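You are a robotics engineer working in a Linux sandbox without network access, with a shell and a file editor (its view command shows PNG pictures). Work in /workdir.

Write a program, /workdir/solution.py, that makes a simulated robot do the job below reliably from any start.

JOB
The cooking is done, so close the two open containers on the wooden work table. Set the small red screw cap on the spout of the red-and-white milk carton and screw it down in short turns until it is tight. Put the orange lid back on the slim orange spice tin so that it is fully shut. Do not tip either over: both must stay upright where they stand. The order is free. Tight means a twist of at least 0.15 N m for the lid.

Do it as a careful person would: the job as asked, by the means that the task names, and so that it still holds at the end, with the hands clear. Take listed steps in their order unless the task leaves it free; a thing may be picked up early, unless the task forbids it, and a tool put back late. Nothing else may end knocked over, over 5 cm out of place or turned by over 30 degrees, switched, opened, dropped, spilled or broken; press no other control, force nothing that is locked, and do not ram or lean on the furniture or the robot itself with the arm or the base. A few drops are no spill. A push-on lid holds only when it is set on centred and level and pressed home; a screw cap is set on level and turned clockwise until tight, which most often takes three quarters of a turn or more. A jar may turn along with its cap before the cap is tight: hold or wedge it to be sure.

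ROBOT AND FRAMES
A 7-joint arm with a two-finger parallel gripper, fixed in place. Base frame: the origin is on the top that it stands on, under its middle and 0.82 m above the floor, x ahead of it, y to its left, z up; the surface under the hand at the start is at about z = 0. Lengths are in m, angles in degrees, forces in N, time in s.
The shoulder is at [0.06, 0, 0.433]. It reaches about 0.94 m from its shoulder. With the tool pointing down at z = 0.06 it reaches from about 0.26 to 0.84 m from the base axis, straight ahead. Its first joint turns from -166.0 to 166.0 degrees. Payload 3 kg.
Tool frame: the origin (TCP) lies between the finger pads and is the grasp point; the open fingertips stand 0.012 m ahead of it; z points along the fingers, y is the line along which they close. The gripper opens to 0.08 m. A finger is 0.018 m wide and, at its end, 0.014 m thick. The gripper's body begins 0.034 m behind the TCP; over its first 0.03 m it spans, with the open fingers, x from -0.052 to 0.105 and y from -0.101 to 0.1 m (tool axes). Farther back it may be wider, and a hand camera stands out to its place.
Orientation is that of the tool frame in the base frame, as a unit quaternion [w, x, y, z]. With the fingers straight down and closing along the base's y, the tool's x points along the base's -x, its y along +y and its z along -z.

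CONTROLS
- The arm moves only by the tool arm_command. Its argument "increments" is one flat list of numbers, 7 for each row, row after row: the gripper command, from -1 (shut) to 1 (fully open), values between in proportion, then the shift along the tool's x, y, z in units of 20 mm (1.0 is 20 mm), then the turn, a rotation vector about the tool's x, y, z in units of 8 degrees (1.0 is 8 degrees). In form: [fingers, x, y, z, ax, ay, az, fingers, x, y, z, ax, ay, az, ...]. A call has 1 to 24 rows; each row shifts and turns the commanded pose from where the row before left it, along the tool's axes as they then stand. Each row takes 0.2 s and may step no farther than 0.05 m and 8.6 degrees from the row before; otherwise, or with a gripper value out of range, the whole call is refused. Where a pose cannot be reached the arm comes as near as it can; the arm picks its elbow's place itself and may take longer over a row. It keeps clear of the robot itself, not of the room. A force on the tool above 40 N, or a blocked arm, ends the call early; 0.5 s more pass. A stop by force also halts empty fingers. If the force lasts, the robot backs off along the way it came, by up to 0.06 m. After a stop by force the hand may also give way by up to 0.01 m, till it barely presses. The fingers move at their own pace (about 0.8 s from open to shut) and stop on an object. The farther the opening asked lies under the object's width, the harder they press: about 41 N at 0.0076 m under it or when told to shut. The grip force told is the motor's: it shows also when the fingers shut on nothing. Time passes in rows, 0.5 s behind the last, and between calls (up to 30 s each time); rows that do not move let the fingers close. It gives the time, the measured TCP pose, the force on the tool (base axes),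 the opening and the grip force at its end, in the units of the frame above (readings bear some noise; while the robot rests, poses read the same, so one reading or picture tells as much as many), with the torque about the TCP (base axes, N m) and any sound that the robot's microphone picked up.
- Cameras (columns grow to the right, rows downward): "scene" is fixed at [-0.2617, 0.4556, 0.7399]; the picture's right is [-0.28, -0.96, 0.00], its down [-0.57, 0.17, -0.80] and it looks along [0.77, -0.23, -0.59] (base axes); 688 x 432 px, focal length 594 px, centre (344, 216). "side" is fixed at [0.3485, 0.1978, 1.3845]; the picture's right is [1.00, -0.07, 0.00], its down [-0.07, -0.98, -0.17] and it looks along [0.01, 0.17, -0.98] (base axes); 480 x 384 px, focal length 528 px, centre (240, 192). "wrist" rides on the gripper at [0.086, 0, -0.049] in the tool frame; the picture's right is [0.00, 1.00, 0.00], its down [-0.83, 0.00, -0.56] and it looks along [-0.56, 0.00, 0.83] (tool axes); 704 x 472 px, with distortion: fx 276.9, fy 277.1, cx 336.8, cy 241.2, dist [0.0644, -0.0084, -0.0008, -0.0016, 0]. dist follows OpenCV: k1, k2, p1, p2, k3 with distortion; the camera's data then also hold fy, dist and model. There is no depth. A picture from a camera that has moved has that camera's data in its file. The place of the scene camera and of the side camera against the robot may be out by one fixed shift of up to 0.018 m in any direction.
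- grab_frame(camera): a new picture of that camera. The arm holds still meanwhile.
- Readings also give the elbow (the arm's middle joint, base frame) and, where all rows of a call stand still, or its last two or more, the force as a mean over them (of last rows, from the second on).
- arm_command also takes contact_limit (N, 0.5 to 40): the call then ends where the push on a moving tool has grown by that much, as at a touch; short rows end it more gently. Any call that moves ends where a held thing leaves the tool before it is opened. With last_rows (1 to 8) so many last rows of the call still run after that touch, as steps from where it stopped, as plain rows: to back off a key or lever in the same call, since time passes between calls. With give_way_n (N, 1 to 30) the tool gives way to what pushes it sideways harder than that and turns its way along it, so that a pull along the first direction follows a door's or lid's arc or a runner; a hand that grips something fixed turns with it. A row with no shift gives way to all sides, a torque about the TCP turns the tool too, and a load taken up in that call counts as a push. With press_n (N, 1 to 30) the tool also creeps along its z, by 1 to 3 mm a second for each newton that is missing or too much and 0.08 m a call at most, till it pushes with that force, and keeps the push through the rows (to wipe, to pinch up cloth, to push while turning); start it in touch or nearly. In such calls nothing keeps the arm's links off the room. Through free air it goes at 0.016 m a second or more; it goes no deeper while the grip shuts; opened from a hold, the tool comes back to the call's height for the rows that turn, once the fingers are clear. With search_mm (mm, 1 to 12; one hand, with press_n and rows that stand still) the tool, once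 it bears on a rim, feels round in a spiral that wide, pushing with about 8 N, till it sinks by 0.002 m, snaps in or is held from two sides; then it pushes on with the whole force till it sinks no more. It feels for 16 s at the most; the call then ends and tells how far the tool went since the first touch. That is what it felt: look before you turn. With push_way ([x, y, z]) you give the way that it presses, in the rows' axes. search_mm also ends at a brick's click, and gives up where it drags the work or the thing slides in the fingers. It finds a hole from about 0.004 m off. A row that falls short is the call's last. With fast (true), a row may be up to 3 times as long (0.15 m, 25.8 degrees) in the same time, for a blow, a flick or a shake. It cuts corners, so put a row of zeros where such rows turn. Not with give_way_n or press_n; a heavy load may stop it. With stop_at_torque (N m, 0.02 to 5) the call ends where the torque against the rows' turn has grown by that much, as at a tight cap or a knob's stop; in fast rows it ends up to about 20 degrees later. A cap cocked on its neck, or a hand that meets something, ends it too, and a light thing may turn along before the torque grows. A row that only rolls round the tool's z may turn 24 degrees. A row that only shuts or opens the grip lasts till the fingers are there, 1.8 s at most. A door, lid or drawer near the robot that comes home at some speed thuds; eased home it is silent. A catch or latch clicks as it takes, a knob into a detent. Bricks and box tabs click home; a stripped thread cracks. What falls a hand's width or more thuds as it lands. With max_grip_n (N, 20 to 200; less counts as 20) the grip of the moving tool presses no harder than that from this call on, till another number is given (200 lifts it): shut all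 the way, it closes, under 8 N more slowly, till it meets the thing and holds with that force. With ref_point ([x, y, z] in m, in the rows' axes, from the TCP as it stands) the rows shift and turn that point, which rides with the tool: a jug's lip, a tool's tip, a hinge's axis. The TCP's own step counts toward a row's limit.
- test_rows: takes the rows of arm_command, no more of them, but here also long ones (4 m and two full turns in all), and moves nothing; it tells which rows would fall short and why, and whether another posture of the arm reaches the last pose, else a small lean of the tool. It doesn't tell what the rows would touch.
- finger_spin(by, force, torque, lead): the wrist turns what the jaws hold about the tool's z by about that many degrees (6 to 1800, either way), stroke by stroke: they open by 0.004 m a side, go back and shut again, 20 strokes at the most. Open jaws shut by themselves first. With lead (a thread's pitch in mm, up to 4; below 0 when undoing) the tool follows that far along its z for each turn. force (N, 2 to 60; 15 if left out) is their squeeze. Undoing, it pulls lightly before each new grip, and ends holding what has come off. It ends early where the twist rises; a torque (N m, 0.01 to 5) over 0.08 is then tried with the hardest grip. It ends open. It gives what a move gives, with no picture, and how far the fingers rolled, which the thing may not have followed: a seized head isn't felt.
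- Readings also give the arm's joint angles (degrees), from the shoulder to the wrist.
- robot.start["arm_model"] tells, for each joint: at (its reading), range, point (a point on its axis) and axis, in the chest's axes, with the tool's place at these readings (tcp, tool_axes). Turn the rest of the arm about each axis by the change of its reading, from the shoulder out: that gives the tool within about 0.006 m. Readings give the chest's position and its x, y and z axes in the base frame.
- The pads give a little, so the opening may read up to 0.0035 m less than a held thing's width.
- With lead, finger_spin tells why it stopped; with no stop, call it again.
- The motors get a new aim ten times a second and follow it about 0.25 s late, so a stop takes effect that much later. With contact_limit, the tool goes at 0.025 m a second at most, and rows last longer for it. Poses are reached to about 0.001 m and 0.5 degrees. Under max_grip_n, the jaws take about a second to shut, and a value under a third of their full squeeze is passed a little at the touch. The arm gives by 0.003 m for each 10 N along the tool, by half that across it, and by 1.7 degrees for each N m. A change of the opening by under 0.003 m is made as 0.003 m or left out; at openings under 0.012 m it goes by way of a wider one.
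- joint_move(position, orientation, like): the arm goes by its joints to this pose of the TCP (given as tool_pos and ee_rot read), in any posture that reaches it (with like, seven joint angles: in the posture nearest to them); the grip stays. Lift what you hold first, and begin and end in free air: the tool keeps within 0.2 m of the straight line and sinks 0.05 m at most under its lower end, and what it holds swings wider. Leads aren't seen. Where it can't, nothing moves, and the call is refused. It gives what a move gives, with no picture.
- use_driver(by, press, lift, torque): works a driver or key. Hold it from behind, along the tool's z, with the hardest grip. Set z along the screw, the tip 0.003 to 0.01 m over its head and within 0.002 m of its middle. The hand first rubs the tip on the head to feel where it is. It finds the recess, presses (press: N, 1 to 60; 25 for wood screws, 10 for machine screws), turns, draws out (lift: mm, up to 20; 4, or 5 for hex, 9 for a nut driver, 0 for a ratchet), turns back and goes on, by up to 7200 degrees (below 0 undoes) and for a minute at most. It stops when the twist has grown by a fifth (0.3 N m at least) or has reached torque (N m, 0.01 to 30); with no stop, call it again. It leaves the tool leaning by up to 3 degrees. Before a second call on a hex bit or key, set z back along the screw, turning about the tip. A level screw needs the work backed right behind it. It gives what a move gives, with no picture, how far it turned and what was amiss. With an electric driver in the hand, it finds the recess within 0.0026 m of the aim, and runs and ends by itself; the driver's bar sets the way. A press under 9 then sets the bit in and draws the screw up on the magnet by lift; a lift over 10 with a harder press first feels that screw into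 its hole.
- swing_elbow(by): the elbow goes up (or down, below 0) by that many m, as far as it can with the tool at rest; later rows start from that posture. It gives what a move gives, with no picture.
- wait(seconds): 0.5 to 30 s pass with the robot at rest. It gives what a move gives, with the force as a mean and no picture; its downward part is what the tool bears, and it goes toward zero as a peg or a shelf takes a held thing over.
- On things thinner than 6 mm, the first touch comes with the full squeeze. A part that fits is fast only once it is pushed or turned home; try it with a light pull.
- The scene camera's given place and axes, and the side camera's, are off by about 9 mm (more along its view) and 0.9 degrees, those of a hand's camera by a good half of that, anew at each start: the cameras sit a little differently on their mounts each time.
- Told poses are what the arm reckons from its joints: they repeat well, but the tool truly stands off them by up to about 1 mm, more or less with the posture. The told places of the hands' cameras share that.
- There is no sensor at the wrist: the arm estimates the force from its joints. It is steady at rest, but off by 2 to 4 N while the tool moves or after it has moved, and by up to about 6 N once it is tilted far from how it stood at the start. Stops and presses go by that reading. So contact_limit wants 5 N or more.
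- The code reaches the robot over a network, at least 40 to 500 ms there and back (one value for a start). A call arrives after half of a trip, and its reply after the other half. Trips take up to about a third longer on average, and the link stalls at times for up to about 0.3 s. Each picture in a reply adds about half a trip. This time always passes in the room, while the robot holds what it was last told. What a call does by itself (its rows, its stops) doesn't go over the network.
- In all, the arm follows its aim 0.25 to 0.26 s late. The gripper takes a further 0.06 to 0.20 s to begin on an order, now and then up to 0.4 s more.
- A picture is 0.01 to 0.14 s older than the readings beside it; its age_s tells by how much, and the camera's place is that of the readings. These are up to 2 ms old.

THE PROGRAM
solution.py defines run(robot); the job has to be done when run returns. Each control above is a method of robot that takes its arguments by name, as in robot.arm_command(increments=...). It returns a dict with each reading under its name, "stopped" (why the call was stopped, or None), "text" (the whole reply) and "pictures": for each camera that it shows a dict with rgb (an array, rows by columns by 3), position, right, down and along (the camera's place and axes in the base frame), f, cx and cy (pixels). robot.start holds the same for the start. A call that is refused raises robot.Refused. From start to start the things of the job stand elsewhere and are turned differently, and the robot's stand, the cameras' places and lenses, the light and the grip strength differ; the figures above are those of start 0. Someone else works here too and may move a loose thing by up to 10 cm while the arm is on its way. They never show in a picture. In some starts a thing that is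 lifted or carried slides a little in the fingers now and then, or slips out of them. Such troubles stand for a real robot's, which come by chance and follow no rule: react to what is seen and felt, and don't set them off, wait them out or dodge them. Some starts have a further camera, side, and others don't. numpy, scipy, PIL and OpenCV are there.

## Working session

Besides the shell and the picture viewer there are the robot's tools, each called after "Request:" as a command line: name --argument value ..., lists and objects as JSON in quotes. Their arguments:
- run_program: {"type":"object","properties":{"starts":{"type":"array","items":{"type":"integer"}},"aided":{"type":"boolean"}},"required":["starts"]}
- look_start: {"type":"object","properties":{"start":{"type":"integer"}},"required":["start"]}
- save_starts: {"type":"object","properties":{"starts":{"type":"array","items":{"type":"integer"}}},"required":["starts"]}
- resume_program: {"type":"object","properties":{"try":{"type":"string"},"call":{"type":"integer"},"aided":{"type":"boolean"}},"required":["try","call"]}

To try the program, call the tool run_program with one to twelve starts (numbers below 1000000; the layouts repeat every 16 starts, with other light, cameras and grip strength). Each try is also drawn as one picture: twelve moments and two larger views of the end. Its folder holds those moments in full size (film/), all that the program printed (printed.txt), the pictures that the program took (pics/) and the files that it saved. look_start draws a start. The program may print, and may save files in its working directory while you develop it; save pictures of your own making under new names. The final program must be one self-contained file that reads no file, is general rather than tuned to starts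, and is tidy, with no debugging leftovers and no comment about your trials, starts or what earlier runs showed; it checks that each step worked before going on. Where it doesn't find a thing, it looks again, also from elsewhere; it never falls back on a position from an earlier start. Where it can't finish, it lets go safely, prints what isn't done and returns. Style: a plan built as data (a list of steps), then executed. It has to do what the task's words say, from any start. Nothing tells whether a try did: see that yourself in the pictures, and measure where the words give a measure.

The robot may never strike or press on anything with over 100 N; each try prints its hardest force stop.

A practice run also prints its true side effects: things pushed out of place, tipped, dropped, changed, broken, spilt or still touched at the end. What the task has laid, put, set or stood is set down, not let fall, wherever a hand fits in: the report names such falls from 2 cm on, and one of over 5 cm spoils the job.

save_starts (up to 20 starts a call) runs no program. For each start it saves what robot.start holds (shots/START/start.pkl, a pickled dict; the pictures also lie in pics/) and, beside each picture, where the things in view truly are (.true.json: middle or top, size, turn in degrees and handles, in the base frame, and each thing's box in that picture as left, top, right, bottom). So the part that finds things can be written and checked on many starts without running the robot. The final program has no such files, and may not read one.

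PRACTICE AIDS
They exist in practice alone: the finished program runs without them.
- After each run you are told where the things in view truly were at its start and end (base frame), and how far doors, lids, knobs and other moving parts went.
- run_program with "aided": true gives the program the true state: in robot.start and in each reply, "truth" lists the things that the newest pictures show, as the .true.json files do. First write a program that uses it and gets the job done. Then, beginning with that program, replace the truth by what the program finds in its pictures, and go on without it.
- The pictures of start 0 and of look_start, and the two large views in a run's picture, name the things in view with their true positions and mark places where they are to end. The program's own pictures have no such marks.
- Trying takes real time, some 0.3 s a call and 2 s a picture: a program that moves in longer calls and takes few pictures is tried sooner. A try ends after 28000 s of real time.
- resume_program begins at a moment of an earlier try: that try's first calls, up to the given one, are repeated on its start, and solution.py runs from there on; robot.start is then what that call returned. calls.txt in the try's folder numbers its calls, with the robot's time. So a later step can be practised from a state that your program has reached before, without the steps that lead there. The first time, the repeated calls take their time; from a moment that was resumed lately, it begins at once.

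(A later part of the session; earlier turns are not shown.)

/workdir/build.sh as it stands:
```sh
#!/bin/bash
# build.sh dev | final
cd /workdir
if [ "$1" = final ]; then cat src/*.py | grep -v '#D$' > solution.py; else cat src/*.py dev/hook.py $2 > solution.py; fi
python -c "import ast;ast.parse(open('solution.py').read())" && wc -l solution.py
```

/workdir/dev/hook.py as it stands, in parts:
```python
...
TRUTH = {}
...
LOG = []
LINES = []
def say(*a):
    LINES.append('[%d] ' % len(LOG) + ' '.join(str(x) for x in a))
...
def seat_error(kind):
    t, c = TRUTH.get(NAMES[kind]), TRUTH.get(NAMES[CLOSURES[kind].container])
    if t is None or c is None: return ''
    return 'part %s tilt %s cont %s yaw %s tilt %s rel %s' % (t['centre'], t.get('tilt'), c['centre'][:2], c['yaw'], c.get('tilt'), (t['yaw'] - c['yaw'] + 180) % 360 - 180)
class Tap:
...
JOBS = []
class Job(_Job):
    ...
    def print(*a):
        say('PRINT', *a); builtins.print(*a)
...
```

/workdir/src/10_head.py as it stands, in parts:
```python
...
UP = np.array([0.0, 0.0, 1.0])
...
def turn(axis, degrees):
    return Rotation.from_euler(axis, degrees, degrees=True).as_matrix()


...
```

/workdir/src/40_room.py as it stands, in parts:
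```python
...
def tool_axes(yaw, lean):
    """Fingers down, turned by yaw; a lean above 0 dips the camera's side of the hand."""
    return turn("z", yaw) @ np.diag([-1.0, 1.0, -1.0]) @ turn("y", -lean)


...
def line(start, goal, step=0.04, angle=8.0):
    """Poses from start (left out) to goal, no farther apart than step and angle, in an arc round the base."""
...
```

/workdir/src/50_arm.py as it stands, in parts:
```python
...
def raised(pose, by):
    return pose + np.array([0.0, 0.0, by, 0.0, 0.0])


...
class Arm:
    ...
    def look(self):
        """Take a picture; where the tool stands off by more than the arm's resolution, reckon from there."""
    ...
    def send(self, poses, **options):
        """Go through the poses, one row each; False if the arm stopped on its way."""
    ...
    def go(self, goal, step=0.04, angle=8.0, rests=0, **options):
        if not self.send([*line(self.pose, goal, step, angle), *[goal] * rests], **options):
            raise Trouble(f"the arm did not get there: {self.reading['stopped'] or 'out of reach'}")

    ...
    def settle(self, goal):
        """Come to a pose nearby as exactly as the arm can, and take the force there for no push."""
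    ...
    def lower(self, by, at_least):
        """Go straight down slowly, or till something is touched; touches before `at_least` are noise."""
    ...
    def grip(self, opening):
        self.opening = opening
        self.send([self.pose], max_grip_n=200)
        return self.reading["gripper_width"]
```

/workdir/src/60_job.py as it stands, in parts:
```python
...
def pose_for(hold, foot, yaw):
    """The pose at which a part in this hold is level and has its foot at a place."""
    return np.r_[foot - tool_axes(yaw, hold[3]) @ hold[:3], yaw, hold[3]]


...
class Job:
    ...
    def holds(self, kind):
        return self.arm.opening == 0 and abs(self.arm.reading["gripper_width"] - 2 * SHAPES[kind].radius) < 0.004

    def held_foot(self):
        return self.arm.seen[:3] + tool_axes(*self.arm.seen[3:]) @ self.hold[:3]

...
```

View /workdir/runs/016_start5/film.png

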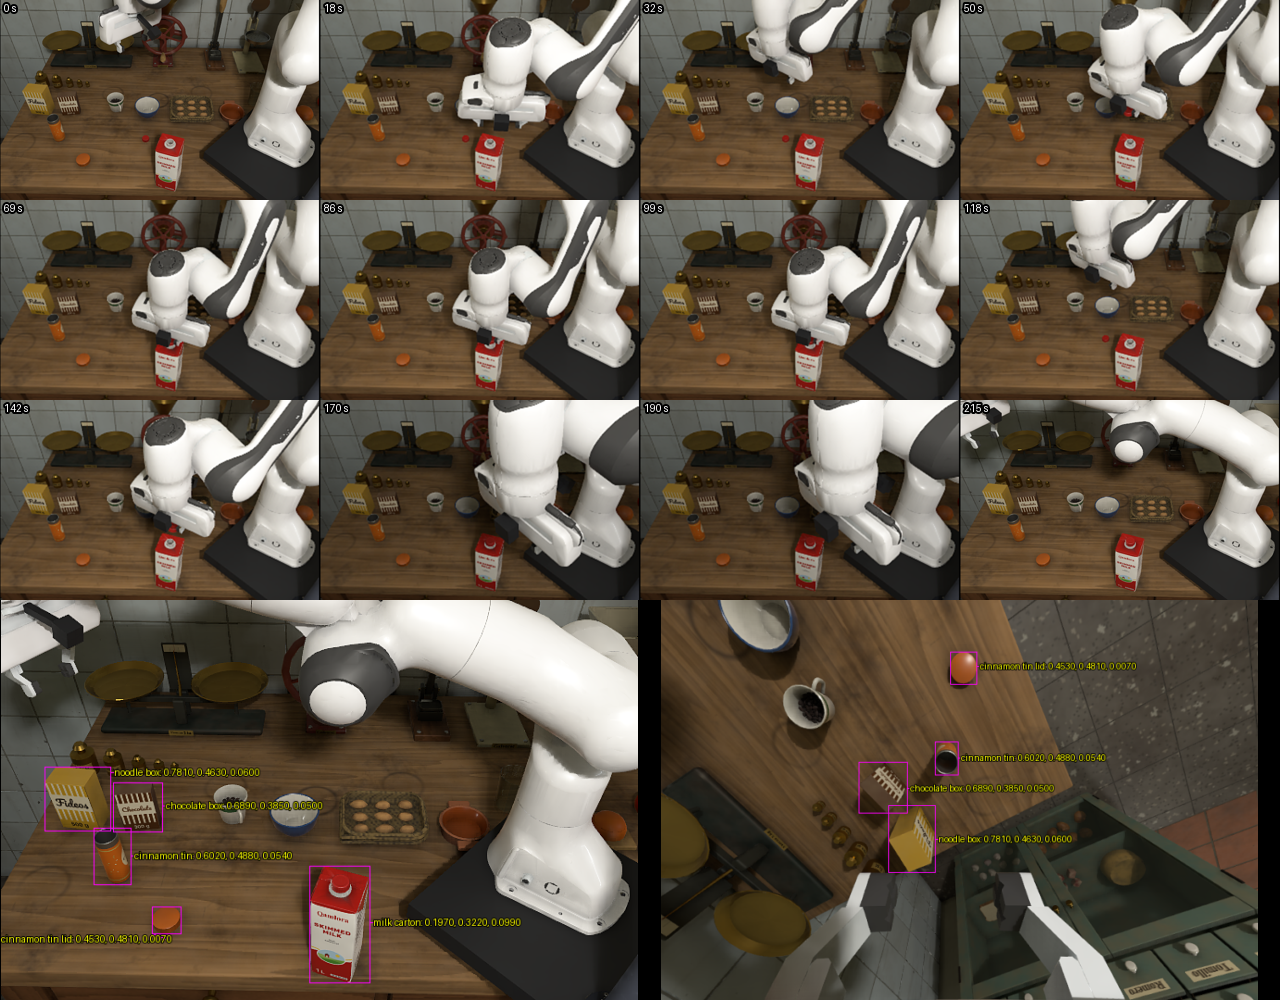

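```bash
cd /workdir; cut -c1-250 runs/016_start5/dbg.txt | grep -v 'recognise\|weak' | sed -n '118,200p'; echo ======; cut -c1-230 runs/016_start6/dbg.txt | grep -v 'swing\|weak' 
```

```text
[204]    swing from [37.6, -33.7, -25.6, 148.3, -12.3, 73.0, 13.2] [  0.3954   0.0606   0.42     8.7172 -10.    ]
[206]    swing to [27.6, -31.6, -16.4, 148.5, -7.4, 72.0, 8.5] [ 0.395   0.0603  0.4195  8.5829 -9.8962]
[207] PRINT Could not pick up the cap: the cap is nowhere to be seen
[208] STEP pick up the cap 179.8
[208]   look for cap from [  0.1973   0.3248   0.42    58.7172 -10.    ]
[210]   look for cap from [  0.3756   0.2561   0.42    34.2833 -10.    ]
[212]   look for cap from [  0.1736   0.3447   0.42    63.2747 -10.    ]
[214]   look for cap from [  0.0438   0.3976   0.42    83.7172 -10.    ]
[215]    swing from [70.2, -21.1, 20.0, 139.4, 8.4, 70.2, 1.4] [  0.0438   0.3976   0.42    83.7172 -10.    ]
[217]    swing to [70.2, -21.1, 20.0, 139.5, 8.4, 70.2, 1.4] [ 0.0446  0.3978  0.4209 83.395  -9.4295]
[218]   look for cap from [  0.     0.4    0.42  90.   -10.  ]
[219]    swing from [73.1, -20.4, 23.3, 138.5, 9.0, 70.2, 0.5] [  0.       0.4      0.4209  90.     -10.    ]
[221]    swing to [73.1, -20.4, 23.2, 138.5, 9.2, 70.1, 0.5] [ 0.0004  0.3994  0.4201 89.9887 -9.4371]
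[222]   look for cap from [  0.3327   0.222    0.42    33.7172 -10.    ]
[224]   look for cap from [  0.3954   0.0606   0.42     8.7172 -10.    ]
[225]    swing from [27.2, -31.6, -15.8, 148.6, -7.4, 72.1, 8.4] [  0.3954   0.0606   0.4201   8.7172 -10.    ]
[227]    swing to [27.1, -31.7, -15.8, 148.6, -7.3, 72.0, 8.4] [ 0.3941  0.0601  0.4189  8.7305 -9.9041]
[228] PRINT Could not pick up the cap: the cap is nowhere to be seen
[229] STEP calibrate the hand's camera 198.2
[229] STEP find the tin 198.2
[232]    stopped: : [0.2969, 0.2049, 0.5258]
out of reach, approached as far as the arm can: row 3 (row 3: the arm is stretched; short by 0.01 m and 0.0 degrees)
joints [0.6126, 0.5014, 0.4209] [  0.619    0.5076   0.4189  13.656  -10.    ] [-0.2, 0.3, 1.3]
[233] PRINT Could not find the tin: the arm did not get there: out of reach
[234] STEP find the tin 204.8
[237]    stopped: : [0.3028, 0.2089, 0.4979]
out of reach, approached as far as the arm can: row 3 (row 3: the arm is stretched; short by 0.01 m and 0.0 degrees)
joints [0.6108, 0.5008, 0.4202] [  0.619    0.5076   0.4211  13.656  -10.    ] [0.8, 0.9, 2.0]
[238] PRINT Could not find the tin: the arm did not get there: out of reach
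[239] STEP find the tin 210.1
[240]    stopped: stopped in row 3: the arm was blocked; the commanded pose is now the measured one [0.5934, 0.4865, 0.4225] [  0.5414   0.4437   0.422   13.656  -10.    ] [0.8, 1.2, 0.6]
[241] PRINT Could not find the tin: the arm did not get there: stopped in row 3: the arm was blocked; the commanded pose is now the measured one
[242] STEP find the tin 214.0
[243]    stopped: : [0.313, 0.2041, 0.4651]
out of reach, approached as far as the arm can: row 1 (row 1: joint 4 at its end (1 is at the shoulder); short by 0.034 m an [0.5934, 0.4865, 0.4225] [  0.5412   0.4439   0.4228  13.7675 -12.1308] [0.9, 1.0, 1.0]
[244] PRINT Could not find the tin: the arm did not get there: out of reach
[245] PRINT Not done: pick up the cap; set the cap on the spout; screw the cap tight; check the cap; find the tin; pick up the lid; set the lid on the tin; press the lid home; check the lid
[245] cpu 17.293816244
======
[1] STEP calibrate the hand's camera 0.0
[1]   look for carton from [  0.3778  -0.0408   0.42    -6.1697 -10.    ]
[6]    recognise carton 0.49 [ 0.3162 -0.0577  0.0067] 0.89 err [ 0.2 -5.7]
[6]    recognise tin 1.0 [0.7866 0.0818 0.0014] 0.89 err [-0.4 -4.2]
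[6]    recognise cap 0.87 [ 0.4019 -0.0871 -0.0044] 0.92 err [ 1.9 -7.1]
[6]    recognise lid 0.96 [0.6098 0.0151 0.001 ] 0.9 
[11]    spout [(array([ 0.3162, -0.0578,  0.0059]), np.float64(0.9777777777777777))]
[13]    spout [(array([ 0.3117, -0.0544,  0.0047]), np.float64(1.0))]
[15]    spout [(array([ 0.319 , -0.0574,  0.0052]), np.float64(1.0))]
[17]    spout [(array([ 0.3223, -0.0501,  0.004 ]), np.float64(0.6847826086956522))]
[19]    spout [(array([ 0.3218, -0.0555,  0.0061]), np.float64(1.0))]
[19]    calibrated [ 5.517  -3.3503  3.5003] [ 0.2981 -0.0465  0.0117] [0.176  0.1909 0.2716 0.656  0.3706] [ 0.3169 -0.0522  0.0001] err [ 0.9 -0.2]
[19] STEP find the carton 19.0
[27]    recognise carton 0.74 [ 0.3169 -0.0522  0.    ] 1.0 err [ 0.9 -0.2]
[27]    recognise tin 0.74 [ 0.3293 -0.0763  0.    ] 0.0 err [-457.7 -162.3]
[27]    recognise cap 0.92 [ 0.4009 -0.0805 -0.    ] 0.47 err [ 0.9 -0.5]
[27]    recognise lid 0.99 [ 0.6102  0.0203 -0.    ] 0.86 err [0.2 0.3]
[27] STEP pick up the cap 23.2
[35]    recognise carton 0.57 [ 0.3168 -0.0525  0.    ] 1.0 err [ 0.8 -0.5]
[35]    recognise tin 0.53 [ 0.3221 -0.086   0.    ] 0.0 err [-464.9 -172. ]
[35]    recognise cap 0.84 [ 0.4015 -0.0797 -0.    ] 0.83 err [1.5 0.3]
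[35]    recognise lid 0.96 [ 0.61    0.0201 -0.    ] 0.88 err [0.  0.1]
[35]    lean 0.0 room -0.0335 yaw 14
[35]    lean 8.0 room -0.0056 yaw 74
[35]    lean -8.0 room -0.0056 yaw 94
[35]    lean 14.0 room 0.0 yaw 84
[35]    lean -14.0 room 0.0 yaw -96
[35]    lean 20.0 room 0.0015 yaw 154
[35]    lean -20.0 room 0.0 yaw 4
[35]    lean 25.0 room 0.0043 yaw 124
[35]   grasp [ 0.0024  0.      0.0167 25.    ] 123.77024208659785
[41]    close cap [ 0.4013 -0.0811  0.    ] 0.35 err [ 1.3 -1.1] tool [  0.4035  -0.0839   0.1465 123.6051  25.0543]
[41] PRINT Could not pick up the cap: the cap is no longer where it was
[43] STEP pick up the cap 42.3
[51]    recognise carton 0.65 [ 0.3172 -0.0527  0.    ] 1.0 err [ 1.2 -0.7]
[51]    recognise tin 0.99 [0.7868 0.0872 0.    ] 0.66 err [-0.2  1.2]
[51]    recognise cap 0.44 [ 0.4019 -0.0801 -0.    ] 0.84 err [ 1.9 -0.1]
[51]    recognise lid 0.93 [ 0.6107  0.0203 -0.    ] 0.83 err [0.7 0.3]
[51]    lean 0.0 room -0.0335 yaw 14
[51]    lean 8.0 room -0.0055 yaw 74
[51]    lean -8.0 room -0.0056 yaw 94
[51]    lean 14.0 room 0.0 yaw 84
[51]    lean -14.0 room 0.0 yaw -96
[51]    lean 20.0 room 0.0006 yaw 134
[51]    lean -20.0 room -0.0 yaw 4
[51]    lean 25.0 room 0.0043 yaw 124
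[51]   grasp [ 0.0024  0.      0.0167 25.    ] 123.72741172279079
[57]    close cap [ 0.4007 -0.0792  0.    ] 0.54 err [0.7 0.8] tool [  0.4037  -0.0844   0.146  123.7142  25.0986]
[59]    close cap [ 0.4004 -0.0796  0.    ] 0.7 err [0.4 0.4] tool [  0.4022  -0.0832   0.0815 123.6996  25.0997]
[61]    close cap [ 0.4005 -0.0799 -0.0001] 0.69 err [0.5 0.1] tool [  0.4034  -0.0835   0.0385 123.694   25.1028]
[63]    close cap [ 0.4011 -0.0801 -0.0002] 0.73 err [ 1.1 -0.1] tool [  0.404   -0.0839   0.0163 123.6837  25.0784]
[64]    grip 0.026 35.9
[65]    hold [ 2.1441  0.     16.9589 25.0769] bias [-1.3548  1.1701  2.5576  4.4841] 0.74 true mid [-0.1  0.3 11.4] tilt 0 [4.2, 42.0, -15.8, 136.6, 56.5, 35.0, -188.7]
[67]    in hand [-2.2353 -1.1884 20.0317 24.8178] 0.76 true mid [-0.7  0.6 12.3] tilt 0
[67] STEP set the cap on the spout 69.9
[74]    recognise carton 0.67 [ 0.317  -0.0523  0.    ] 1.0 err [ 1.  -0.3]
[74]    recognise tin 1.0 [0.7871 0.0875 0.    ] 0.74 err [0.1 1.5]
[74]    recognise lid 0.95 [ 0.6108  0.0203 -0.    ] 0.82 err [0.8 0.3]
[75]    in hand [ 0.2592 -1.1537 16.8321 20.0259] 0.8 true mid [-0.4  0.3 12.9] tilt 35
[75]   set on: room 0.02 yaw 155.63639361910643
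[80]    in hand [ 1.1697 -1.2805 16.2695 20.932 ] 0.84 true mid [-0.8 -0.1 12.8] tilt 5
[80]    close carton [ 0.3161 -0.0515  0.    ] 0.9 err [0.1 0.5] tool [  0.3216  -0.0542   0.2517 155.3902  19.9773]
[83]    stopped: stopped in row 10: the force on the tool changed by as much as was asked; the commanded pose now lies on the row's line, as far along as the tool got [0.3193, -0.0528, 0.2116] [  0.3202  -0.0533   0.2087 155.6364 
[85]    lowered [-0.0009  0.0005  0.1959] [0.9, -0.1, -2.0] part [0.314, -0.051, 0.2] tilt 6 cont [0.315, -0.051] yaw -6.0 tilt 0 rel 132.0 [9.9, -10.7, -25.2, 167.1, -1.4, 42.4, -168.2]
[85] STEP screw the cap tight 85.9
[89]       flange [ 0.3159 -0.0508 -0.    ] 0.41 err [-0.1  0.2] underside (np.float64(0.1951), np.float64(0.31))
[89]       heading 84.4 0.65 tool [  0.3195  -0.0552   0.2114 130.6189  20.196 ] 8.1 0.04 part [0.316, -0.051, 0.2] tilt 5 cont [0.315, -0.051] yaw -6.0 tilt 0 rel 107.0
[91]       flange [ 0.3162 -0.0503 -0.    ] 0.58 err [0.2 0.7] underside (np.float64(0.1934), np.float64(0.11))
[91]       heading 83.9 0.59 tool [  0.3177  -0.0562   0.2116 105.7455  20.2201] 8.8 0.02 part [0.316, -0.051, 0.2] tilt 5 cont [0.316, -0.051] yaw -6.0 tilt 0 rel 82.0
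[93]       flange [ 0.3159 -0.0506 -0.0001] 0.6 err [-0.1  0.4] underside (np.float64(0.1933), np.float64(0.11))
[93]       heading 83.9 0.58 tool [  0.3173  -0.0562   0.2115 105.7246  20.0379] 2.1 0.02 part [0.316, -0.051, 0.2] tilt 6 cont [0.315, -0.051] yaw -6.0 tilt 0 rel 82.0
[95]       flange [ 0.3154 -0.0506 -0.0001] 0.6 err [0.4 0.4] underside (np.float64(0.1931), np.float64(0.41))
[95]       heading 84.0 0.58 tool [  0.3173  -0.0562   0.2115 105.7223  20.0334] 1.7 0.03 part [0.315, -0.051, 0.199] tilt 0 cont [0.315, -0.051] yaw -6.0 tilt 0 rel 82.0
[95]    stroke 20.0 75.0 185.88540833462469 0.02
[98]       flange [ 0.3158 -0.0511 -0.    ] 0.4 err [ 0.8 -0.1] underside (np.float64(0.1932), np.float64(0.4))
[98]       heading 84.3 0.75 tool [  0.3194  -0.0506   0.2221 185.8903  20.1799] 0.5 -0.03 part [0.315, -0.051, 0.199] tilt 0 cont [0.315, -0.051] yaw -6.0 tilt 0 rel 82.0
[105]    grip 0.0262 35.4
[115]       flange [ 0.3175 -0.0507 -0.    ] 0.31 err [0.5 0.3] underside (np.float64(0.1933), np.float64(0.43))
[115]       heading 84.1 0.6 tool [  0.321   -0.0507   0.2071 185.9526  20.2856] 25.0 0.1 part [0.317, -0.051, 0.199] tilt 1 cont [0.316, -0.051] yaw -6.0 tilt 0 rel 82.0
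[117]       flange [ 0.317  -0.0513 -0.    ] 0.31 err [ 1.  -0.3] underside (np.float64(0.193), np.float64(0.41))
[117]       heading 83.9 0.57 tool [  0.3204  -0.0523   0.2068 165.9954  20.1869] 23.7 0.12 part [0.316, -0.051, 0.199] tilt 1 cont [0.316, -0.051] yaw -6.0 tilt 0 rel 62.0
[117]     step 20.0 followed 0.3 along 0
[119]       flange [ 0.3171 -0.0514 -0.    ] 0.36 err [ 2.1 -0.4] underside (np.float64(0.1932), np.float64(0.28))
[119]       heading 84.2 0.48 tool [  0.3186  -0.0534   0.2066 145.7824  20.0336] 20.9 0.08 part [0.315, -0.051, 0.199] tilt 0 cont [0.315, -0.051] yaw -6.0 tilt 0 rel 43.0
[119]     step 20.0 followed -0.3 along 0
[121]       flange [ 0.3154 -0.0504 -0.    ] 0.39 err [0.4 0.6] underside (np.float64(0.1924), np.float64(0.46))
[121]       heading 84.0 0.59 tool [  0.3178  -0.0542   0.2066 125.993   19.9429] 24.0 0.09 part [0.315, -0.051, 0.198] tilt 0 cont [0.315, -0.051] yaw -6.0 tilt 0 rel 23.0
[121]     step 20.0 followed 0.2 along 0
[125]       flange [ 0.314  -0.0501 -0.    ] 0.38 err [-0.   0.9] underside (np.float64(0.1925), np.float64(0.44))
[125]       heading 84.3 0.59 tool [  0.3164  -0.054    0.2066 125.9401  19.7521] 3.5 0.07 part [0.314, -0.051, 0.198] tilt 0 cont [0.315, -0.051] yaw -6.0 tilt 0 rel 23.0
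[127]       flange [ 0.3154 -0.0509 -0.0001] 0.4 err [0.4 0.1] underside (np.float64(0.1925), np.float64(0.44))
[127]       heading 84.4 0.56 tool [  0.3158  -0.0535   0.2055 125.9138  20.2305] 1.3 0.14 part [0.315, -0.051, 0.198] tilt 0 cont [0.315, -0.051] yaw -6.0 tilt 0 rel 22.0
[130]       flange [ 0.3147 -0.051  -0.    ] 0.47 err [-0.3 -0. ] underside (np.float64(0.1925), np.float64(0.43))
[130]       heading 84.0 0.77 tool [  0.3183  -0.05     0.2218 186.0516  20.3251] -0.2 0.0 part [0.315, -0.051, 0.198] tilt 0 cont [0.315, -0.051] yaw -6.0 tilt 0 rel 22.0
[139]    grip 0.0264 36.0
[147]       flange [ 0.3168 -0.0508 -0.    ] 0.29 err [1.8 0.2] underside (np.float64(0.193), np.float64(0.48))
[147]       heading 84.3 0.51 tool [  0.3192  -0.0508   0.207  185.9285  20.3463] 21.0 0.06 part [0.315, -0.051, 0.198] tilt 0 cont [0.315, -0.051] yaw -6.0 tilt 0 rel 23.0
[149]       flange [ 0.3176 -0.0516 -0.    ] 0.29 err [ 2.6 -0.6] underside (np.float64(0.1929), np.float64(0.41))
[149]       heading 83.8 0.54 tool [  0.3188  -0.0522   0.2066 165.8911  20.1989] 21.3 -0.02 part [0.315, -0.051, 0.198] tilt 0 cont [0.315, -0.051] yaw -6.0 tilt 0 rel 2.0
[149]     step 20.0 followed 0.4 along 0
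[151]       flange [ 0.3175 -0.0514  0.    ] 0.3 err [ 1.5 -0.4] underside (np.float64(0.1926), np.float64(0.24))
[151]       heading 84.1 0.48 tool [  0.3187  -0.0532   0.2065 145.8314  20.1511] 23.4 -0.02 part [0.316, -0.051, 0.198] tilt 0 cont [0.315, -0.051] yaw -6.0 tilt 0 rel -18.0
[151]     step 20.0 followed -0.2 along 0
[153]       flange [ 0.3156 -0.051  -0.    ] 0.29 err [ 0.6 -0. ] underside (np.float64(0.1919), np.float64(0.46))
[153]       heading 83.8 0.59 tool [  0.3175  -0.0542   0.2063 126.1151  20.2536] 19.7 0.08 part [0.315, -0.051, 0.198] tilt 0 cont [0.315, -0.051] yaw -6.0 tilt 0 rel -38.0
[153]     step 20.0 followed 0.3 along 0
[157]       flange [ 0.3152 -0.0504 -0.    ] 0.39 err [0.2 0.6] underside (np.float64(0.1918), np.float64(0.46))
[157]       heading 83.8 0.58 tool [  0.3171  -0.0538   0.2063 126.0227  20.1528] 3.0 0.03 part [0.315, -0.051, 0.198] tilt 0 cont [0.315, -0.051] yaw -6.0 tilt 0 rel -38.0
[159]       flange [ 0.3156 -0.0514 -0.0001] 0.4 err [ 0.6 -0.4] underside (np.float64(0.1918), np.float64(0.48))
[159]       heading 84.3 0.56 tool [  0.3159  -0.0533   0.2049 125.9807  20.0441] 0.5 0.07 part [0.315, -0.051, 0.198] tilt 0 cont [0.315, -0.051] yaw -6.0 tilt 0 rel -38.0
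[162]       flange [ 0.3157 -0.0512 -0.    ] 0.39 err [ 0.7 -0.2] underside (np.float64(0.1919), np.float64(0.4))
[162]       heading 83.7 0.76 tool [  0.3195  -0.0506   0.2225 186.2233  20.1275] -0.1 -0.03 part [0.315, -0.051, 0.198] tilt 0 cont [0.315, -0.051] yaw -6.0 tilt 0 rel -38.0
[165]    grip 0.026 36.0
[173]       flange [ 0.3156 -0.0512 -0.    ] 0.26 err [-0.4 -0.2] underside (np.float64(0.1918), np.float64(0.4))
[173]       heading 84.1 0.67 tool [  0.3197  -0.0508   0.2078 186.0779  20.0229] 21.8 0.14 part [0.316, -0.051, 0.198] tilt 0 cont [0.316, -0.051] yaw -6.0 tilt 0 rel -38.0
[175]       flange [ 0.3179 -0.0515 -0.    ] 0.33 err [ 1.9 -0.5] underside (np.float64(0.1923), np.float64(0.44))
[175]       heading 83.9 0.53 tool [  0.3196  -0.0522   0.2074 165.8465  19.9236] 21.7 0.13 part [0.316, -0.051, 0.197] tilt 0 cont [0.316, -0.051] yaw -6.0 tilt 0 rel -58.0
[175]     step 20.0 followed 0.2 along 0
[177]       flange [ 0.3168 -0.0515  0.    ] 0.21 err [ 0.8 -0.5] underside (np.float64(0.1918), np.float64(0.46))
[177]       heading 83.6 0.5 tool [  0.319   -0.0535   0.2073 145.9048  20.0726] 18.0 0.05 part [0.316, -0.051, 0.197] tilt 0 cont [0.316, -0.051] yaw -7.0 tilt 0 rel -77.0
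[177]     step 20.0 followed 0.2 along 0
[179]       flange [ 0.3161 -0.0515 -0.    ] 0.28 err [0.1 0.5] underside (np.float64(0.1911), np.float64(0.46))
[179]       heading 83.7 0.58 tool [  0.3184  -0.055    0.207  125.9495  20.1077] 22.3 0.07 part [0.316, -0.052, 0.197] tilt 0 cont [0.316, -0.051] yaw -7.0 tilt 0 rel -97.0
[179]     step 20.0 followed -0.1 along 0
[185]       flange [ 0.3151 -0.0501 -0.    ] 0.37 err [0.1 0.9] underside (np.float64(0.1912), np.float64(0.43))
[185]       heading 83.5 0.6 tool [  0.3175  -0.0537   0.2071 125.9311  19.9193] 1.8 0.09 part [0.315, -0.051, 0.197] tilt 0 cont [0.315, -0.051] yaw -6.0 tilt 0 rel -97.0
[187]       flange [ 0.3158 -0.0511 -0.0001] 0.38 err [ 0.8 -0.1] underside (np.float64(0.1912), np.float64(0.43))
[187]       heading 84.3 0.58 tool [  0.317   -0.0533   0.206  125.9473  19.9347] -0.2 0.07 part [0.315, -0.051, 0.197] tilt 0 cont [0.315, -0.051] yaw -6.0 tilt 0 rel -97.0
[190]       flange [ 0.3159 -0.0512 -0.    ] 0.38 err [ 0.9 -0.2] underside (np.float64(0.1911), np.float64(0.43))
[190]       heading 83.8 0.79 tool [  0.319   -0.0505   0.2218 186.0441  20.1859] -0.3 0.06 part [0.315, -0.051, 0.197] tilt 0 cont [0.315, -0.051] yaw -6.0 tilt 0 rel -97.0
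[195]    grip 0.026 36.0
[203]       flange [ 0.3168 -0.0514 -0.    ] 0.17 err [ 0.8 -0.4] underside (np.float64(0.1914), np.float64(0.43))
[203]       heading 83.9 0.58 tool [  0.3203  -0.051    0.2066 185.8723  20.2455] 20.9 0.03 part [0.316, -0.051, 0.197] tilt 0 cont [0.316, -0.051] yaw -6.0 tilt 0 rel -97.0
[205]       flange [ 0.3179 -0.0515 -0.    ] 0.32 err [1.9 0.5] underside (np.float64(0.1916), np.float64(0.49))
[205]       heading 83.7 0.5 tool [  0.3206  -0.0525   0.2066 165.7774  20.1706] 24.1 0.05 part [0.316, -0.052, 0.197] tilt 0 cont [0.316, -0.051] yaw -6.0 tilt 0 rel -117.0
[205]     step 20.0 followed 0.2 along 0
[207]       flange [ 0.3177 -0.052   0.    ] 0.29 err [ 1.7 -1. ] underside (np.float64(0.1914), np.float64(0.33))
[207]       heading 83.8 0.46 tool [  0.3194  -0.0539   0.2063 146.0596  20.2287] 24.9 0.13 part [0.316, -0.051, 0.197] tilt 0 cont [0.316, -0.051] yaw -6.0 tilt 0 rel -137.0
[207]     step 20.0 followed -0.1 along 0
[209]       flange [ 0.3158 -0.051  -0.    ] 0.23 err [-0.2  1. ] underside (np.float64(0.1905), np.float64(0.44))
[209]       heading 83.6 0.61 tool [  0.3182  -0.055    0.2061 125.8013  20.2418] 21.1 0.1 part [0.316, -0.052, 0.196] tilt 0 cont [0.316, -0.051] yaw -6.0 tilt 0 rel -157.0
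[209]     step 20.0 followed 0.2 along 0
[213]       flange [ 0.3162 -0.0514 -0.    ] 0.16 err [ 1.2 -0.4] underside (np.float64(0.1909), np.float64(0.5))
[213]       heading 83.6 0.59 tool [  0.3178  -0.054    0.2059 125.6963  19.9823] 2.5 0.07 part [0.315, -0.051, 0.196] tilt 0 cont [0.315, -0.051] yaw -7.0 tilt 0 rel -156.0
[215]       flange [ 0.3157 -0.0511 -0.0001] 0.39 err [ 0.7 -0.1] underside (np.float64(0.1905), np.float64(0.43))
[215]       heading 84.1 0.59 tool [  0.3164  -0.0542   0.205  125.6949  19.8613] 0.7 0.14 part [0.315, -0.051, 0.196] tilt 0 cont [0.315, -0.051] yaw -7.0 tilt 0 rel -156.0
[218]       flange [ 0.3158 -0.0514 -0.    ] 0.36 err [ 0.8 -0.4] underside (np.float64(0.1906), np.float64(0.43))
[218]       heading 83.4 0.88 tool [  0.3197  -0.0501   0.222  186.0712  20.1664] -0.2 -0.03 part [0.315, -0.051, 0.196] tilt 0 cont [0.315, -0.051] yaw -7.0 tilt 0 rel -156.0
[223]    grip 0.0262 35.8
[233]       flange [ 0.3182 -0.0508 -0.    ] 0.31 err [2.2 0.2] underside (np.float64(0.1912), np.float64(0.46))
[233]       heading -6.4 0.65 tool [  0.3205  -0.0509   0.2073 185.9077  20.2608] 23.6 0.09 part [0.316, -0.051, 0.196] tilt 0 cont [0.316, -0.051] yaw -7.0 tilt 0 rel -157.0
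[235]       flange [ 0.3224 -0.0513 -0.    ] 0.22 err [ 5.4 -0.3] underside (np.float64(0.1923), np.float64(0.12))
[235]       heading 81.3 0.53 tool [  0.3202  -0.0521   0.207  166.3425  19.9516] 21.7 0.13 part [0.317, -0.051, 0.196] tilt 0 cont [0.317, -0.051] yaw -9.0 tilt 0 rel -174.0
[235]     step 20.0 followed 2.2 along 0
[237]       flange [ 0.3222 -0.0543 -0.    ] 0.31 err [ 5.2 -1.3] underside (np.float64(0.1918), np.float64(0.13))
[237]       heading 75.1 0.51 tool [  0.3202  -0.0547   0.2066 146.5478  19.9211] 20.4 0.3 part [0.317, -0.053, 0.196] tilt 0 cont [0.317, -0.053] yaw -15.0 tilt 0 rel 172.0
[237]     step 20.0 followed 6.2 along 0
[239]       flange [ 0.3206 -0.0537  0.    ] 0.36 err [ 4.6 -1.7] underside (np.float64(0.192), np.float64(0.11))
[239]       heading 70.0 0.39 tool [  0.3185  -0.0541   0.2068 139.2589  19.7534] 23.3 0.26 part [0.316, -0.052, 0.196] tilt 0 cont [0.316, -0.052] yaw -22.0 tilt 0 rel 173.0
[239]     step 7.0 followed 5.1 along 1
[241]       flange [ 0.3232 -0.056   0.    ] 0.19 err [ 8.2 -4. ] underside (np.float64(0.1933), np.float64(0.12))
[241]       heading 63.8 0.38 tool [  0.3176  -0.0542   0.2066 132.4853  19.8286] 23.4 0.33 part [0.315, -0.052, 0.196] tilt 0 cont [0.315, -0.052] yaw -27.0 tilt 0 rel 172.0
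[241]     step 7.0 followed 6.2 along 2
[243]       flange [ 0.323  -0.0573 -0.    ] 0.22 err [ 7.  -5.3] underside (np.float64(0.1929), np.float64(0.13))
[243]       heading 56.1 0.26 tool [  0.3174  -0.055    0.2061 125.1757  19.8044] 21.6 0.26 part [0.316, -0.052, 0.196] tilt 0 cont [0.316, -0.052] yaw -33.0 tilt 0 rel 172.0
[243]     step 7.0 followed 7.7 along 3
[247]       flange [ 0.3224 -0.0569  0.    ] 0.21 err [ 8.4 -5.9] underside (np.float64(0.1935), np.float64(0.1))
[247]       heading 54.7 0.29 tool [  0.316   -0.0538   0.2064 124.6878  19.6557] 2.0 0.04 part [0.314, -0.051, 0.196] tilt 1 cont [0.315, -0.052] yaw -33.0 tilt 1 rel 172.0
[250]       flange [ 0.3187 -0.052   0.    ] 0.28 err [2.7 0. ] underside (np.float64(0.191), np.float64(0.27))
[250]       heading -3.0 0.55 tool [  0.3188  -0.0528   0.206  154.91    20.0546] -2.2 0.07 part [0.316, -0.052, 0.196] tilt 0 cont [0.316, -0.052] yaw -3.0 tilt 0 rel 172.0
[250] STEP check the cap 213.1
[252]       flange [ 0.3174 -0.052  -0.    ] 0.32 err [1.4 0. ] underside (np.float64(0.1908), np.float64(0.48))
[252]       heading 86.8 0.62 tool [  0.3183  -0.0526   0.22   154.8763  20.1788] -1.2 -0.02 part [0.316, -0.052, 0.196] tilt 0 cont [0.316, -0.052] yaw -3.0 tilt 0 rel 172.0
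[252]    check [-0.001   0.0006 -0.001 ] 0.7446808510638298 part [0.316, -0.052, 0.196] tilt 0 cont [0.316, -0.052] yaw -3.0 tilt 0 rel 172.0
[254] STEP calibrate the hand's camera 215.7
[254] STEP find the tin 215.7
[262]    recognise tin 0.92 [0.7785 0.1245 0.    ] 0.0 err [-8.5 38.5]
[262]    recognise tin 0.85 [0.7875 0.0861 0.    ] 0.7 err [0.5 0.1]
[262]    recognise lid 0.83 [ 0.6116  0.0194 -0.    ] 0.75 err [ 1.6 -0.6]
[262] STEP pick up the lid 221.7
[270]    recognise tin 1.0 [0.7872 0.087  0.    ] 0.88 err [0.2 1. ]
[270]    recognise lid 0.78 [0.6112 0.0205 0.    ] 0.77 err [1.2 0.5]
[270]    lean 0.0 room 0.02 yaw 27
[270]   grasp [0.     0.     0.0135 0.    ] 26.917148911699247
[276]    close lid [ 0.6107  0.021  -0.    ] 0.75 err [0.7 1. ] tool [ 0.6108  0.0208  0.1434 26.9177 -0.2636]
[278]    close lid [ 0.6106  0.0209 -0.    ] 0.91 err [0.6 0.9] tool [ 0.6091  0.0215  0.0782 26.8826 -0.2829]
[280]    close lid [ 0.6105  0.0206 -0.    ] 0.93 err [0.5 0.6] tool [ 0.6109  0.0201  0.0357 26.8999 -0.2596]
[282]    close lid [0.6107 0.0208 0.0001] 0.64 err [0.7 0.8] tool [ 0.6104  0.0211  0.0136 26.9127 -0.2572]
[283]    grip 0.0486 35.7
[284]    hold [ 0.1951 -0.     13.5478 -0.2365] bias [-0.7052 -0.2923 -0.1106 -0.9794] 0.75 true mid [ 0.9 -0.7  6.6] tilt 0 [16.2, 50.9, -10.3, 115.5, 29.0, 16.4, -45.2]
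[286]    in hand [-0.1702  0.011  13.7076 -0.8194] 0.77 true mid [ 0.4 -0.3  6.5] tilt 0
[286] STEP set the lid on the tin 245.0
[295]    recognise tin 0.84 [0.7871 0.0866 0.    ] 0.84 err [0.1 0.6]
[296]    in hand [ 0.204   0.1248 13.5744 -0.6035] 0.71 true mid [ 0.2 -0.3  6.9] tilt 10
[296]   set on: room 0.02 yaw 31.27890531614181
[299]    in hand [-0.0684  0.0577 13.7666 -0.7799] 0.83 true mid [ 0.5 -0.3  6.1] tilt 0
[299]    close tin [0.7871 0.0869 0.    ] 0.44 err [0.1 0.9] tool [ 0.7874  0.0865  0.1581 31.0463 -0.4382]
[299] PRINT Could not set the lid on the tin: the tin is no longer where it was
[301] STEP set the lid on the tin 257.7
[307]    recognise tin 0.89 [0.7872 0.0866 0.    ] 0.84 err [0.2 0.6]
[308]    in hand [ 0.0081  0.0882 13.6718 -0.7341] 0.75 true mid [ 0.7 -0.2  6.8] tilt 10
[308]   set on: room 0.02 yaw 31.277728452533264
[311]    in hand [-0.1198  0.072  13.8261 -0.956 ] 0.82 true mid [0.8 0.2 6.9] tilt 0
[311]    close tin [0.7874 0.0869 0.    ] 0.46 err [0.4 0.9] tool [ 0.7869  0.0863  0.1579 30.9351 -0.4707]
[321]    lowered [0.0002 0.0005 0.0969] [0.7, 2.2, 2.9] part [0.787, 0.087, 0.104] tilt 0 cont [0.787, 0.086] yaw 102.0 tilt 0 rel -8.0 [8.2, 58.9, -1.8, 75.2, 2.1, 46.6, -25.0]
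[321] STEP press the lid home 275.7
[323]     press [ 0.7879  0.0874  0.1107 30.9522 -0.3771] 6.0 ['', ''] part [0.787, 0.087, 0.104] tilt 0 cont [0.787, 0.086] yaw 102.0 tilt 0 rel -8.0
[325]     press [ 0.7879  0.0874  0.1105 30.9474 -0.2597] 8.36 ['', '', ''] part [0.787, 0.087, 0.104] tilt 0 cont [0.787, 0.086] yaw 102.0 tilt 0 rel -8.0
[327]     press [ 0.7882  0.0874  0.1105 30.9473 -0.2253] 10.62 ['', '', '', ''] part [0.788, 0.087, 0.104] tilt 0 cont [0.787, 0.086] yaw 102.0 tilt 0 rel -8.0
[328]    HEARD snap
[329]     press [ 0.7878  0.087   0.1096 30.9752 -0.1701] 11.19 ['', '', '', '', 'snap'] part [0.787, 0.086, 0.103] tilt 0 cont [0.787, 0.086] yaw 102.0 tilt 0 rel -8.0
[336] STEP check the lid 285.5
[338]    check [ 0.0005 -0.0001  0.0004] 0.7282608695652174 part [0.787, 0.086, 0.103] tilt 0 cont [0.787, 0.086] yaw 102.0 tilt 0 rel -8.0
[340] PRINT Both containers are closed.
[340] cpu 27.116508195
```

```bash
cd /workdir; python dev/lib.py 016_start5 4 1.6 240,230,440,420 43 45 60 69 80 91 163 175 && cp v/a.png v/b.png; python dev/lib.py 016_start6 4 1.3 215,190,465,420 41 57 63 65 67 80 299 311; sed -n 58,72p runs/016_start5/calls.txt | cut -c1-200
```

```text
58 52.8 s grab_frame
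59 53.8 s arm_command
60 53.8 s grab_frame
61 55.7 s arm_command
62 55.7 s grab_frame
63 56.9 s arm_command
64 56.9 s grab_frame
65 58.1 s arm_command
66 58.2 s grab_frame
67 60.5 s arm_command
68 60.5 s grab_frame
69 60.6 s grab_frame
70 62.0 s arm_command
71 62.0 s grab_frame
72 63.9 s arm_command
```

View /workdir/v/b.png

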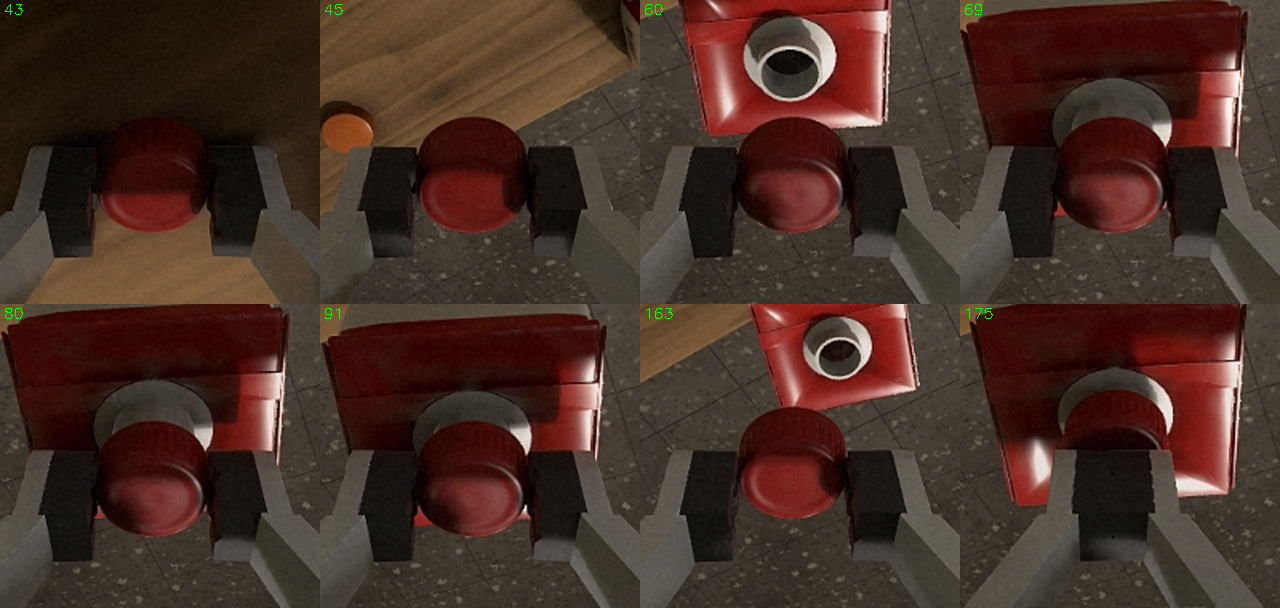

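View /workdir/v/a.png

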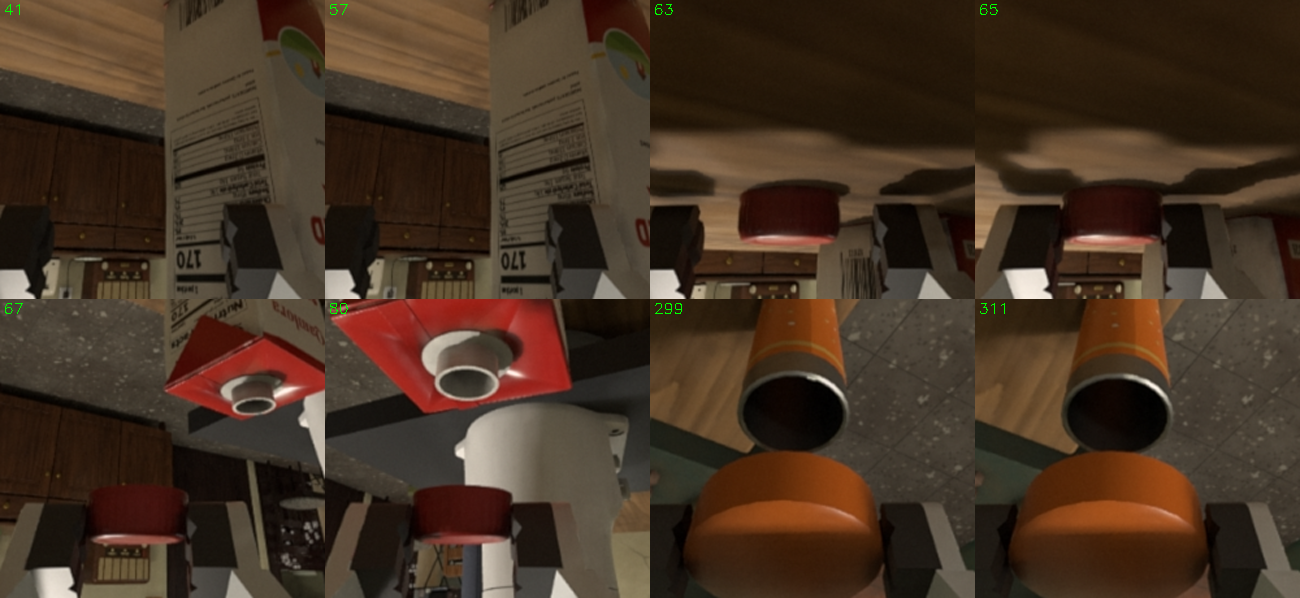

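```bash
cd /workdir; cat > dev/res.py <<'E'

# ---- resume helper
def resumed(robot, start, run_name):
    """A Job on a resumed robot, with the state of an earlier run."""
    import glob
    st = pickle.load(open('/workdir/shots/%d/start.pkl' % start, 'rb'))
    tap = Tap(robot)
    rep = robot.start if 'joint angles' in robot.start else tap.wait(seconds=0.5)
    tap.start = {**st, **{k: v for k, v in rep.items() if k not in ('pictures', 'chest position', 'chest axes')}}
    job = Job(tap)
    d = pickle.load(open(glob.glob('/workdir/runs/%s*' % run_name)[0] + '/log.pkl', 'rb'))
    job.arm.mount, job.calibrated = d['mount'], True
    return job
def dev(fn):
    def run(robot):
        try: fn(robot)
        except Exception: say(traceback.format_exc()); print(traceback.format_exc())
        finally:
            open('dbg.txt', 'w').write('\n'.join(LINES) + '\n')
            j = JOBS[-1]
            pickle.dump(dict(log=LOG, mount=j.arm.mount, clutter=j.table.clutter, feet=j.table.feet), open('log.pkl', 'wb'))
    return run
E
cat > dev/x_seat.py <<'E'
@dev
def run(robot):
    job = resumed(robot, 5, '016_start5'); arm = job.arm; arm.opening = 0.0
    job.hold = np.array([-0.0014, 0, 0.0149, -8.1]); yaw = 113.5
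    foot = np.array([0.1973, 0.3218, 0.0])
    def st(tag):
        arm.look(); say(tag, 'foot', (job.held_foot() - foot) * 1000, 'F', arm.reading.get('mean force', arm.reading['wrist_force']), 'T', arm.reading['torque'], 'w', arm.reading['gripper_width'], seat_error('cap'))
    def regrip():
        job.hold = np.array([-0.0014, 0, 0.0149, -8.1])
        arm.opening = 0.04
        arm.go(raised(arm.pose, 0.004)); arm.settle(pose_for(job.hold, foot + 0.1945 * UP, yaw))
        arm.grip(0.0); arm.look()
        job.hold[:3] = (foot + 0.194 * UP - arm.seen[:3]) @ tool_axes(*arm.seen[3:]) * [1, 0, 1]
        st(' regrip %s' % (job.hold * 1000))
        arm.send(line(arm.pose, raised(arm.pose, 0.009), 0.002)); st(' lifted')
    for dx, dy in ((0, 0), (2, 0), (-2, 0), (0, 2), (0, -2), (3, 0), (-3, 0), (0, 3), (2, 2), (-2, -2)):
        aim = foot + 0.001 * turn('z', yaw) @ [dx, dy, 0]
        arm.settle(pose_for(job.hold, aim + 0.202 * UP, yaw))
        arm.lower(0.009, 0.002); st('TRY %s %s lowered' % (dx, dy))
        if job.held_foot()[2] > 0.196:
            arm.grip(0.031); st(' released')
            arm.send([arm.pose] * 3); st(' waited')
        else:
            arm.grip(0.031); st(' released')
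        t = TRUTH['lid']
        if t['centre'][2] < 0.19: break
        regrip()
        if not job.holds('cap'): break
E
cat dev/res.py dev/x_seat.py > /tmp/x.py; ./build.sh dev /tmp/x.py
```

```text
1267 solution.py
```

Request:
resume_program --try "016_start5" --call 59 --aided true

```text
start 5: the program ran to its end; ended at 177 s after 177 calls; force stops 0; side effects: none; picture: runs/017_start5/film.png
truly, at the start (base frame, m): milk carton middle [0.197, 0.322, 0.099], turned -152.0 degrees; cinnamon tin middle [0.602, 0.488, 0.054], turned -18.0 degrees; glazed bowl middle [0.47, 0.166, 0.025], turned -42.0 degrees; lid middle [0.375, 0.262, 0.006], turned 135.0 degrees; green-banded coffee cup middle [0.574, 0.239, 0.029], turned 165.0 degrees; unshelled almond middle [0.366, 0.082, 0.015], turned -131.0 degrees; unshelled almond middle [0.389, 0.06, 0.015], turned -137.0 degrees; unshelled almond middle [0.418, 0.034, 0.015], turned -135.0 degrees; coffee mill wheel middle [0.633, -0.082, 0.183], turned to 0.0 degrees (shut 0.0, open 360.0); unshelled almond middle [0.331, 0.048, 0.015], turned -131.0 degrees; unshelled almond middle [0.358, 0.024, 0.015], turned -145.0 degrees; almond basket middle [0.357, 0.025, 0.015], turned -135.0 degrees; chocolate box middle [0.689, 0.385, 0.05], turned -127.0 degrees; unshelled almond middle [0.38, -0.001, 0.015], turned -131.0 degrees; cinnamon tin lid middle [0.453, 0.481, 0.007], turned 135.0 degrees; unshelled almond middle [0.299, 0.017, 0.015], turned -126.0 degrees
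truly, at the end (base frame, m): milk carton middle [0.197, 0.321, 0.099], turned -152.0 degrees; cinnamon tin middle [0.602, 0.488, 0.054], turned -18.0 degrees; lid middle [0.261, 0.242, 0.006], turned -31.0 degrees; unshelled almond middle [0.366, 0.082, 0.015], turned -131.0 degrees; cinnamon tin lid middle [0.453, 0.481, 0.007], turned 135.0 degrees; unshelled almond middle [0.331, 0.048, 0.015], turned -131.0 degrees; glazed bowl middle [0.47, 0.166, 0.025], turned -42.0 degrees; unshelled almond middle [0.299, 0.017, 0.015], turned -126.0 degrees; unshelled almond middle [0.389, 0.06, 0.015], turned -137.0 degrees; unshelled almond middle [0.358, 0.024, 0.015], turned -145.0 degrees; almond basket middle [0.357, 0.025, 0.015], turned -135.0 degrees; unshelled almond middle [0.325, -0.009, 0.015], turned -143.0 degrees; unshelled almond middle [0.418, 0.034, 0.015], turned -135.0 degrees; unshelled almond middle [0.38, -0.001, 0.015], turned -131.0 degrees; green-banded coffee cup middle [0.574, 0.239, 0.029], turned 165.0 degrees; unshelled almond middle [0.348, -0.036, 0.015], turned -143.0 degrees
truly, parts that move: coffee mill wheel turns from 0 (shut) to 360 (open) degrees: 0 at the start, 0 to 0 on the way, 0 at the end; left table drawer slides from 0 (shut) to 328 (open) mm: 0 at the start, 0 to 0 on the way, 0 at the end
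```

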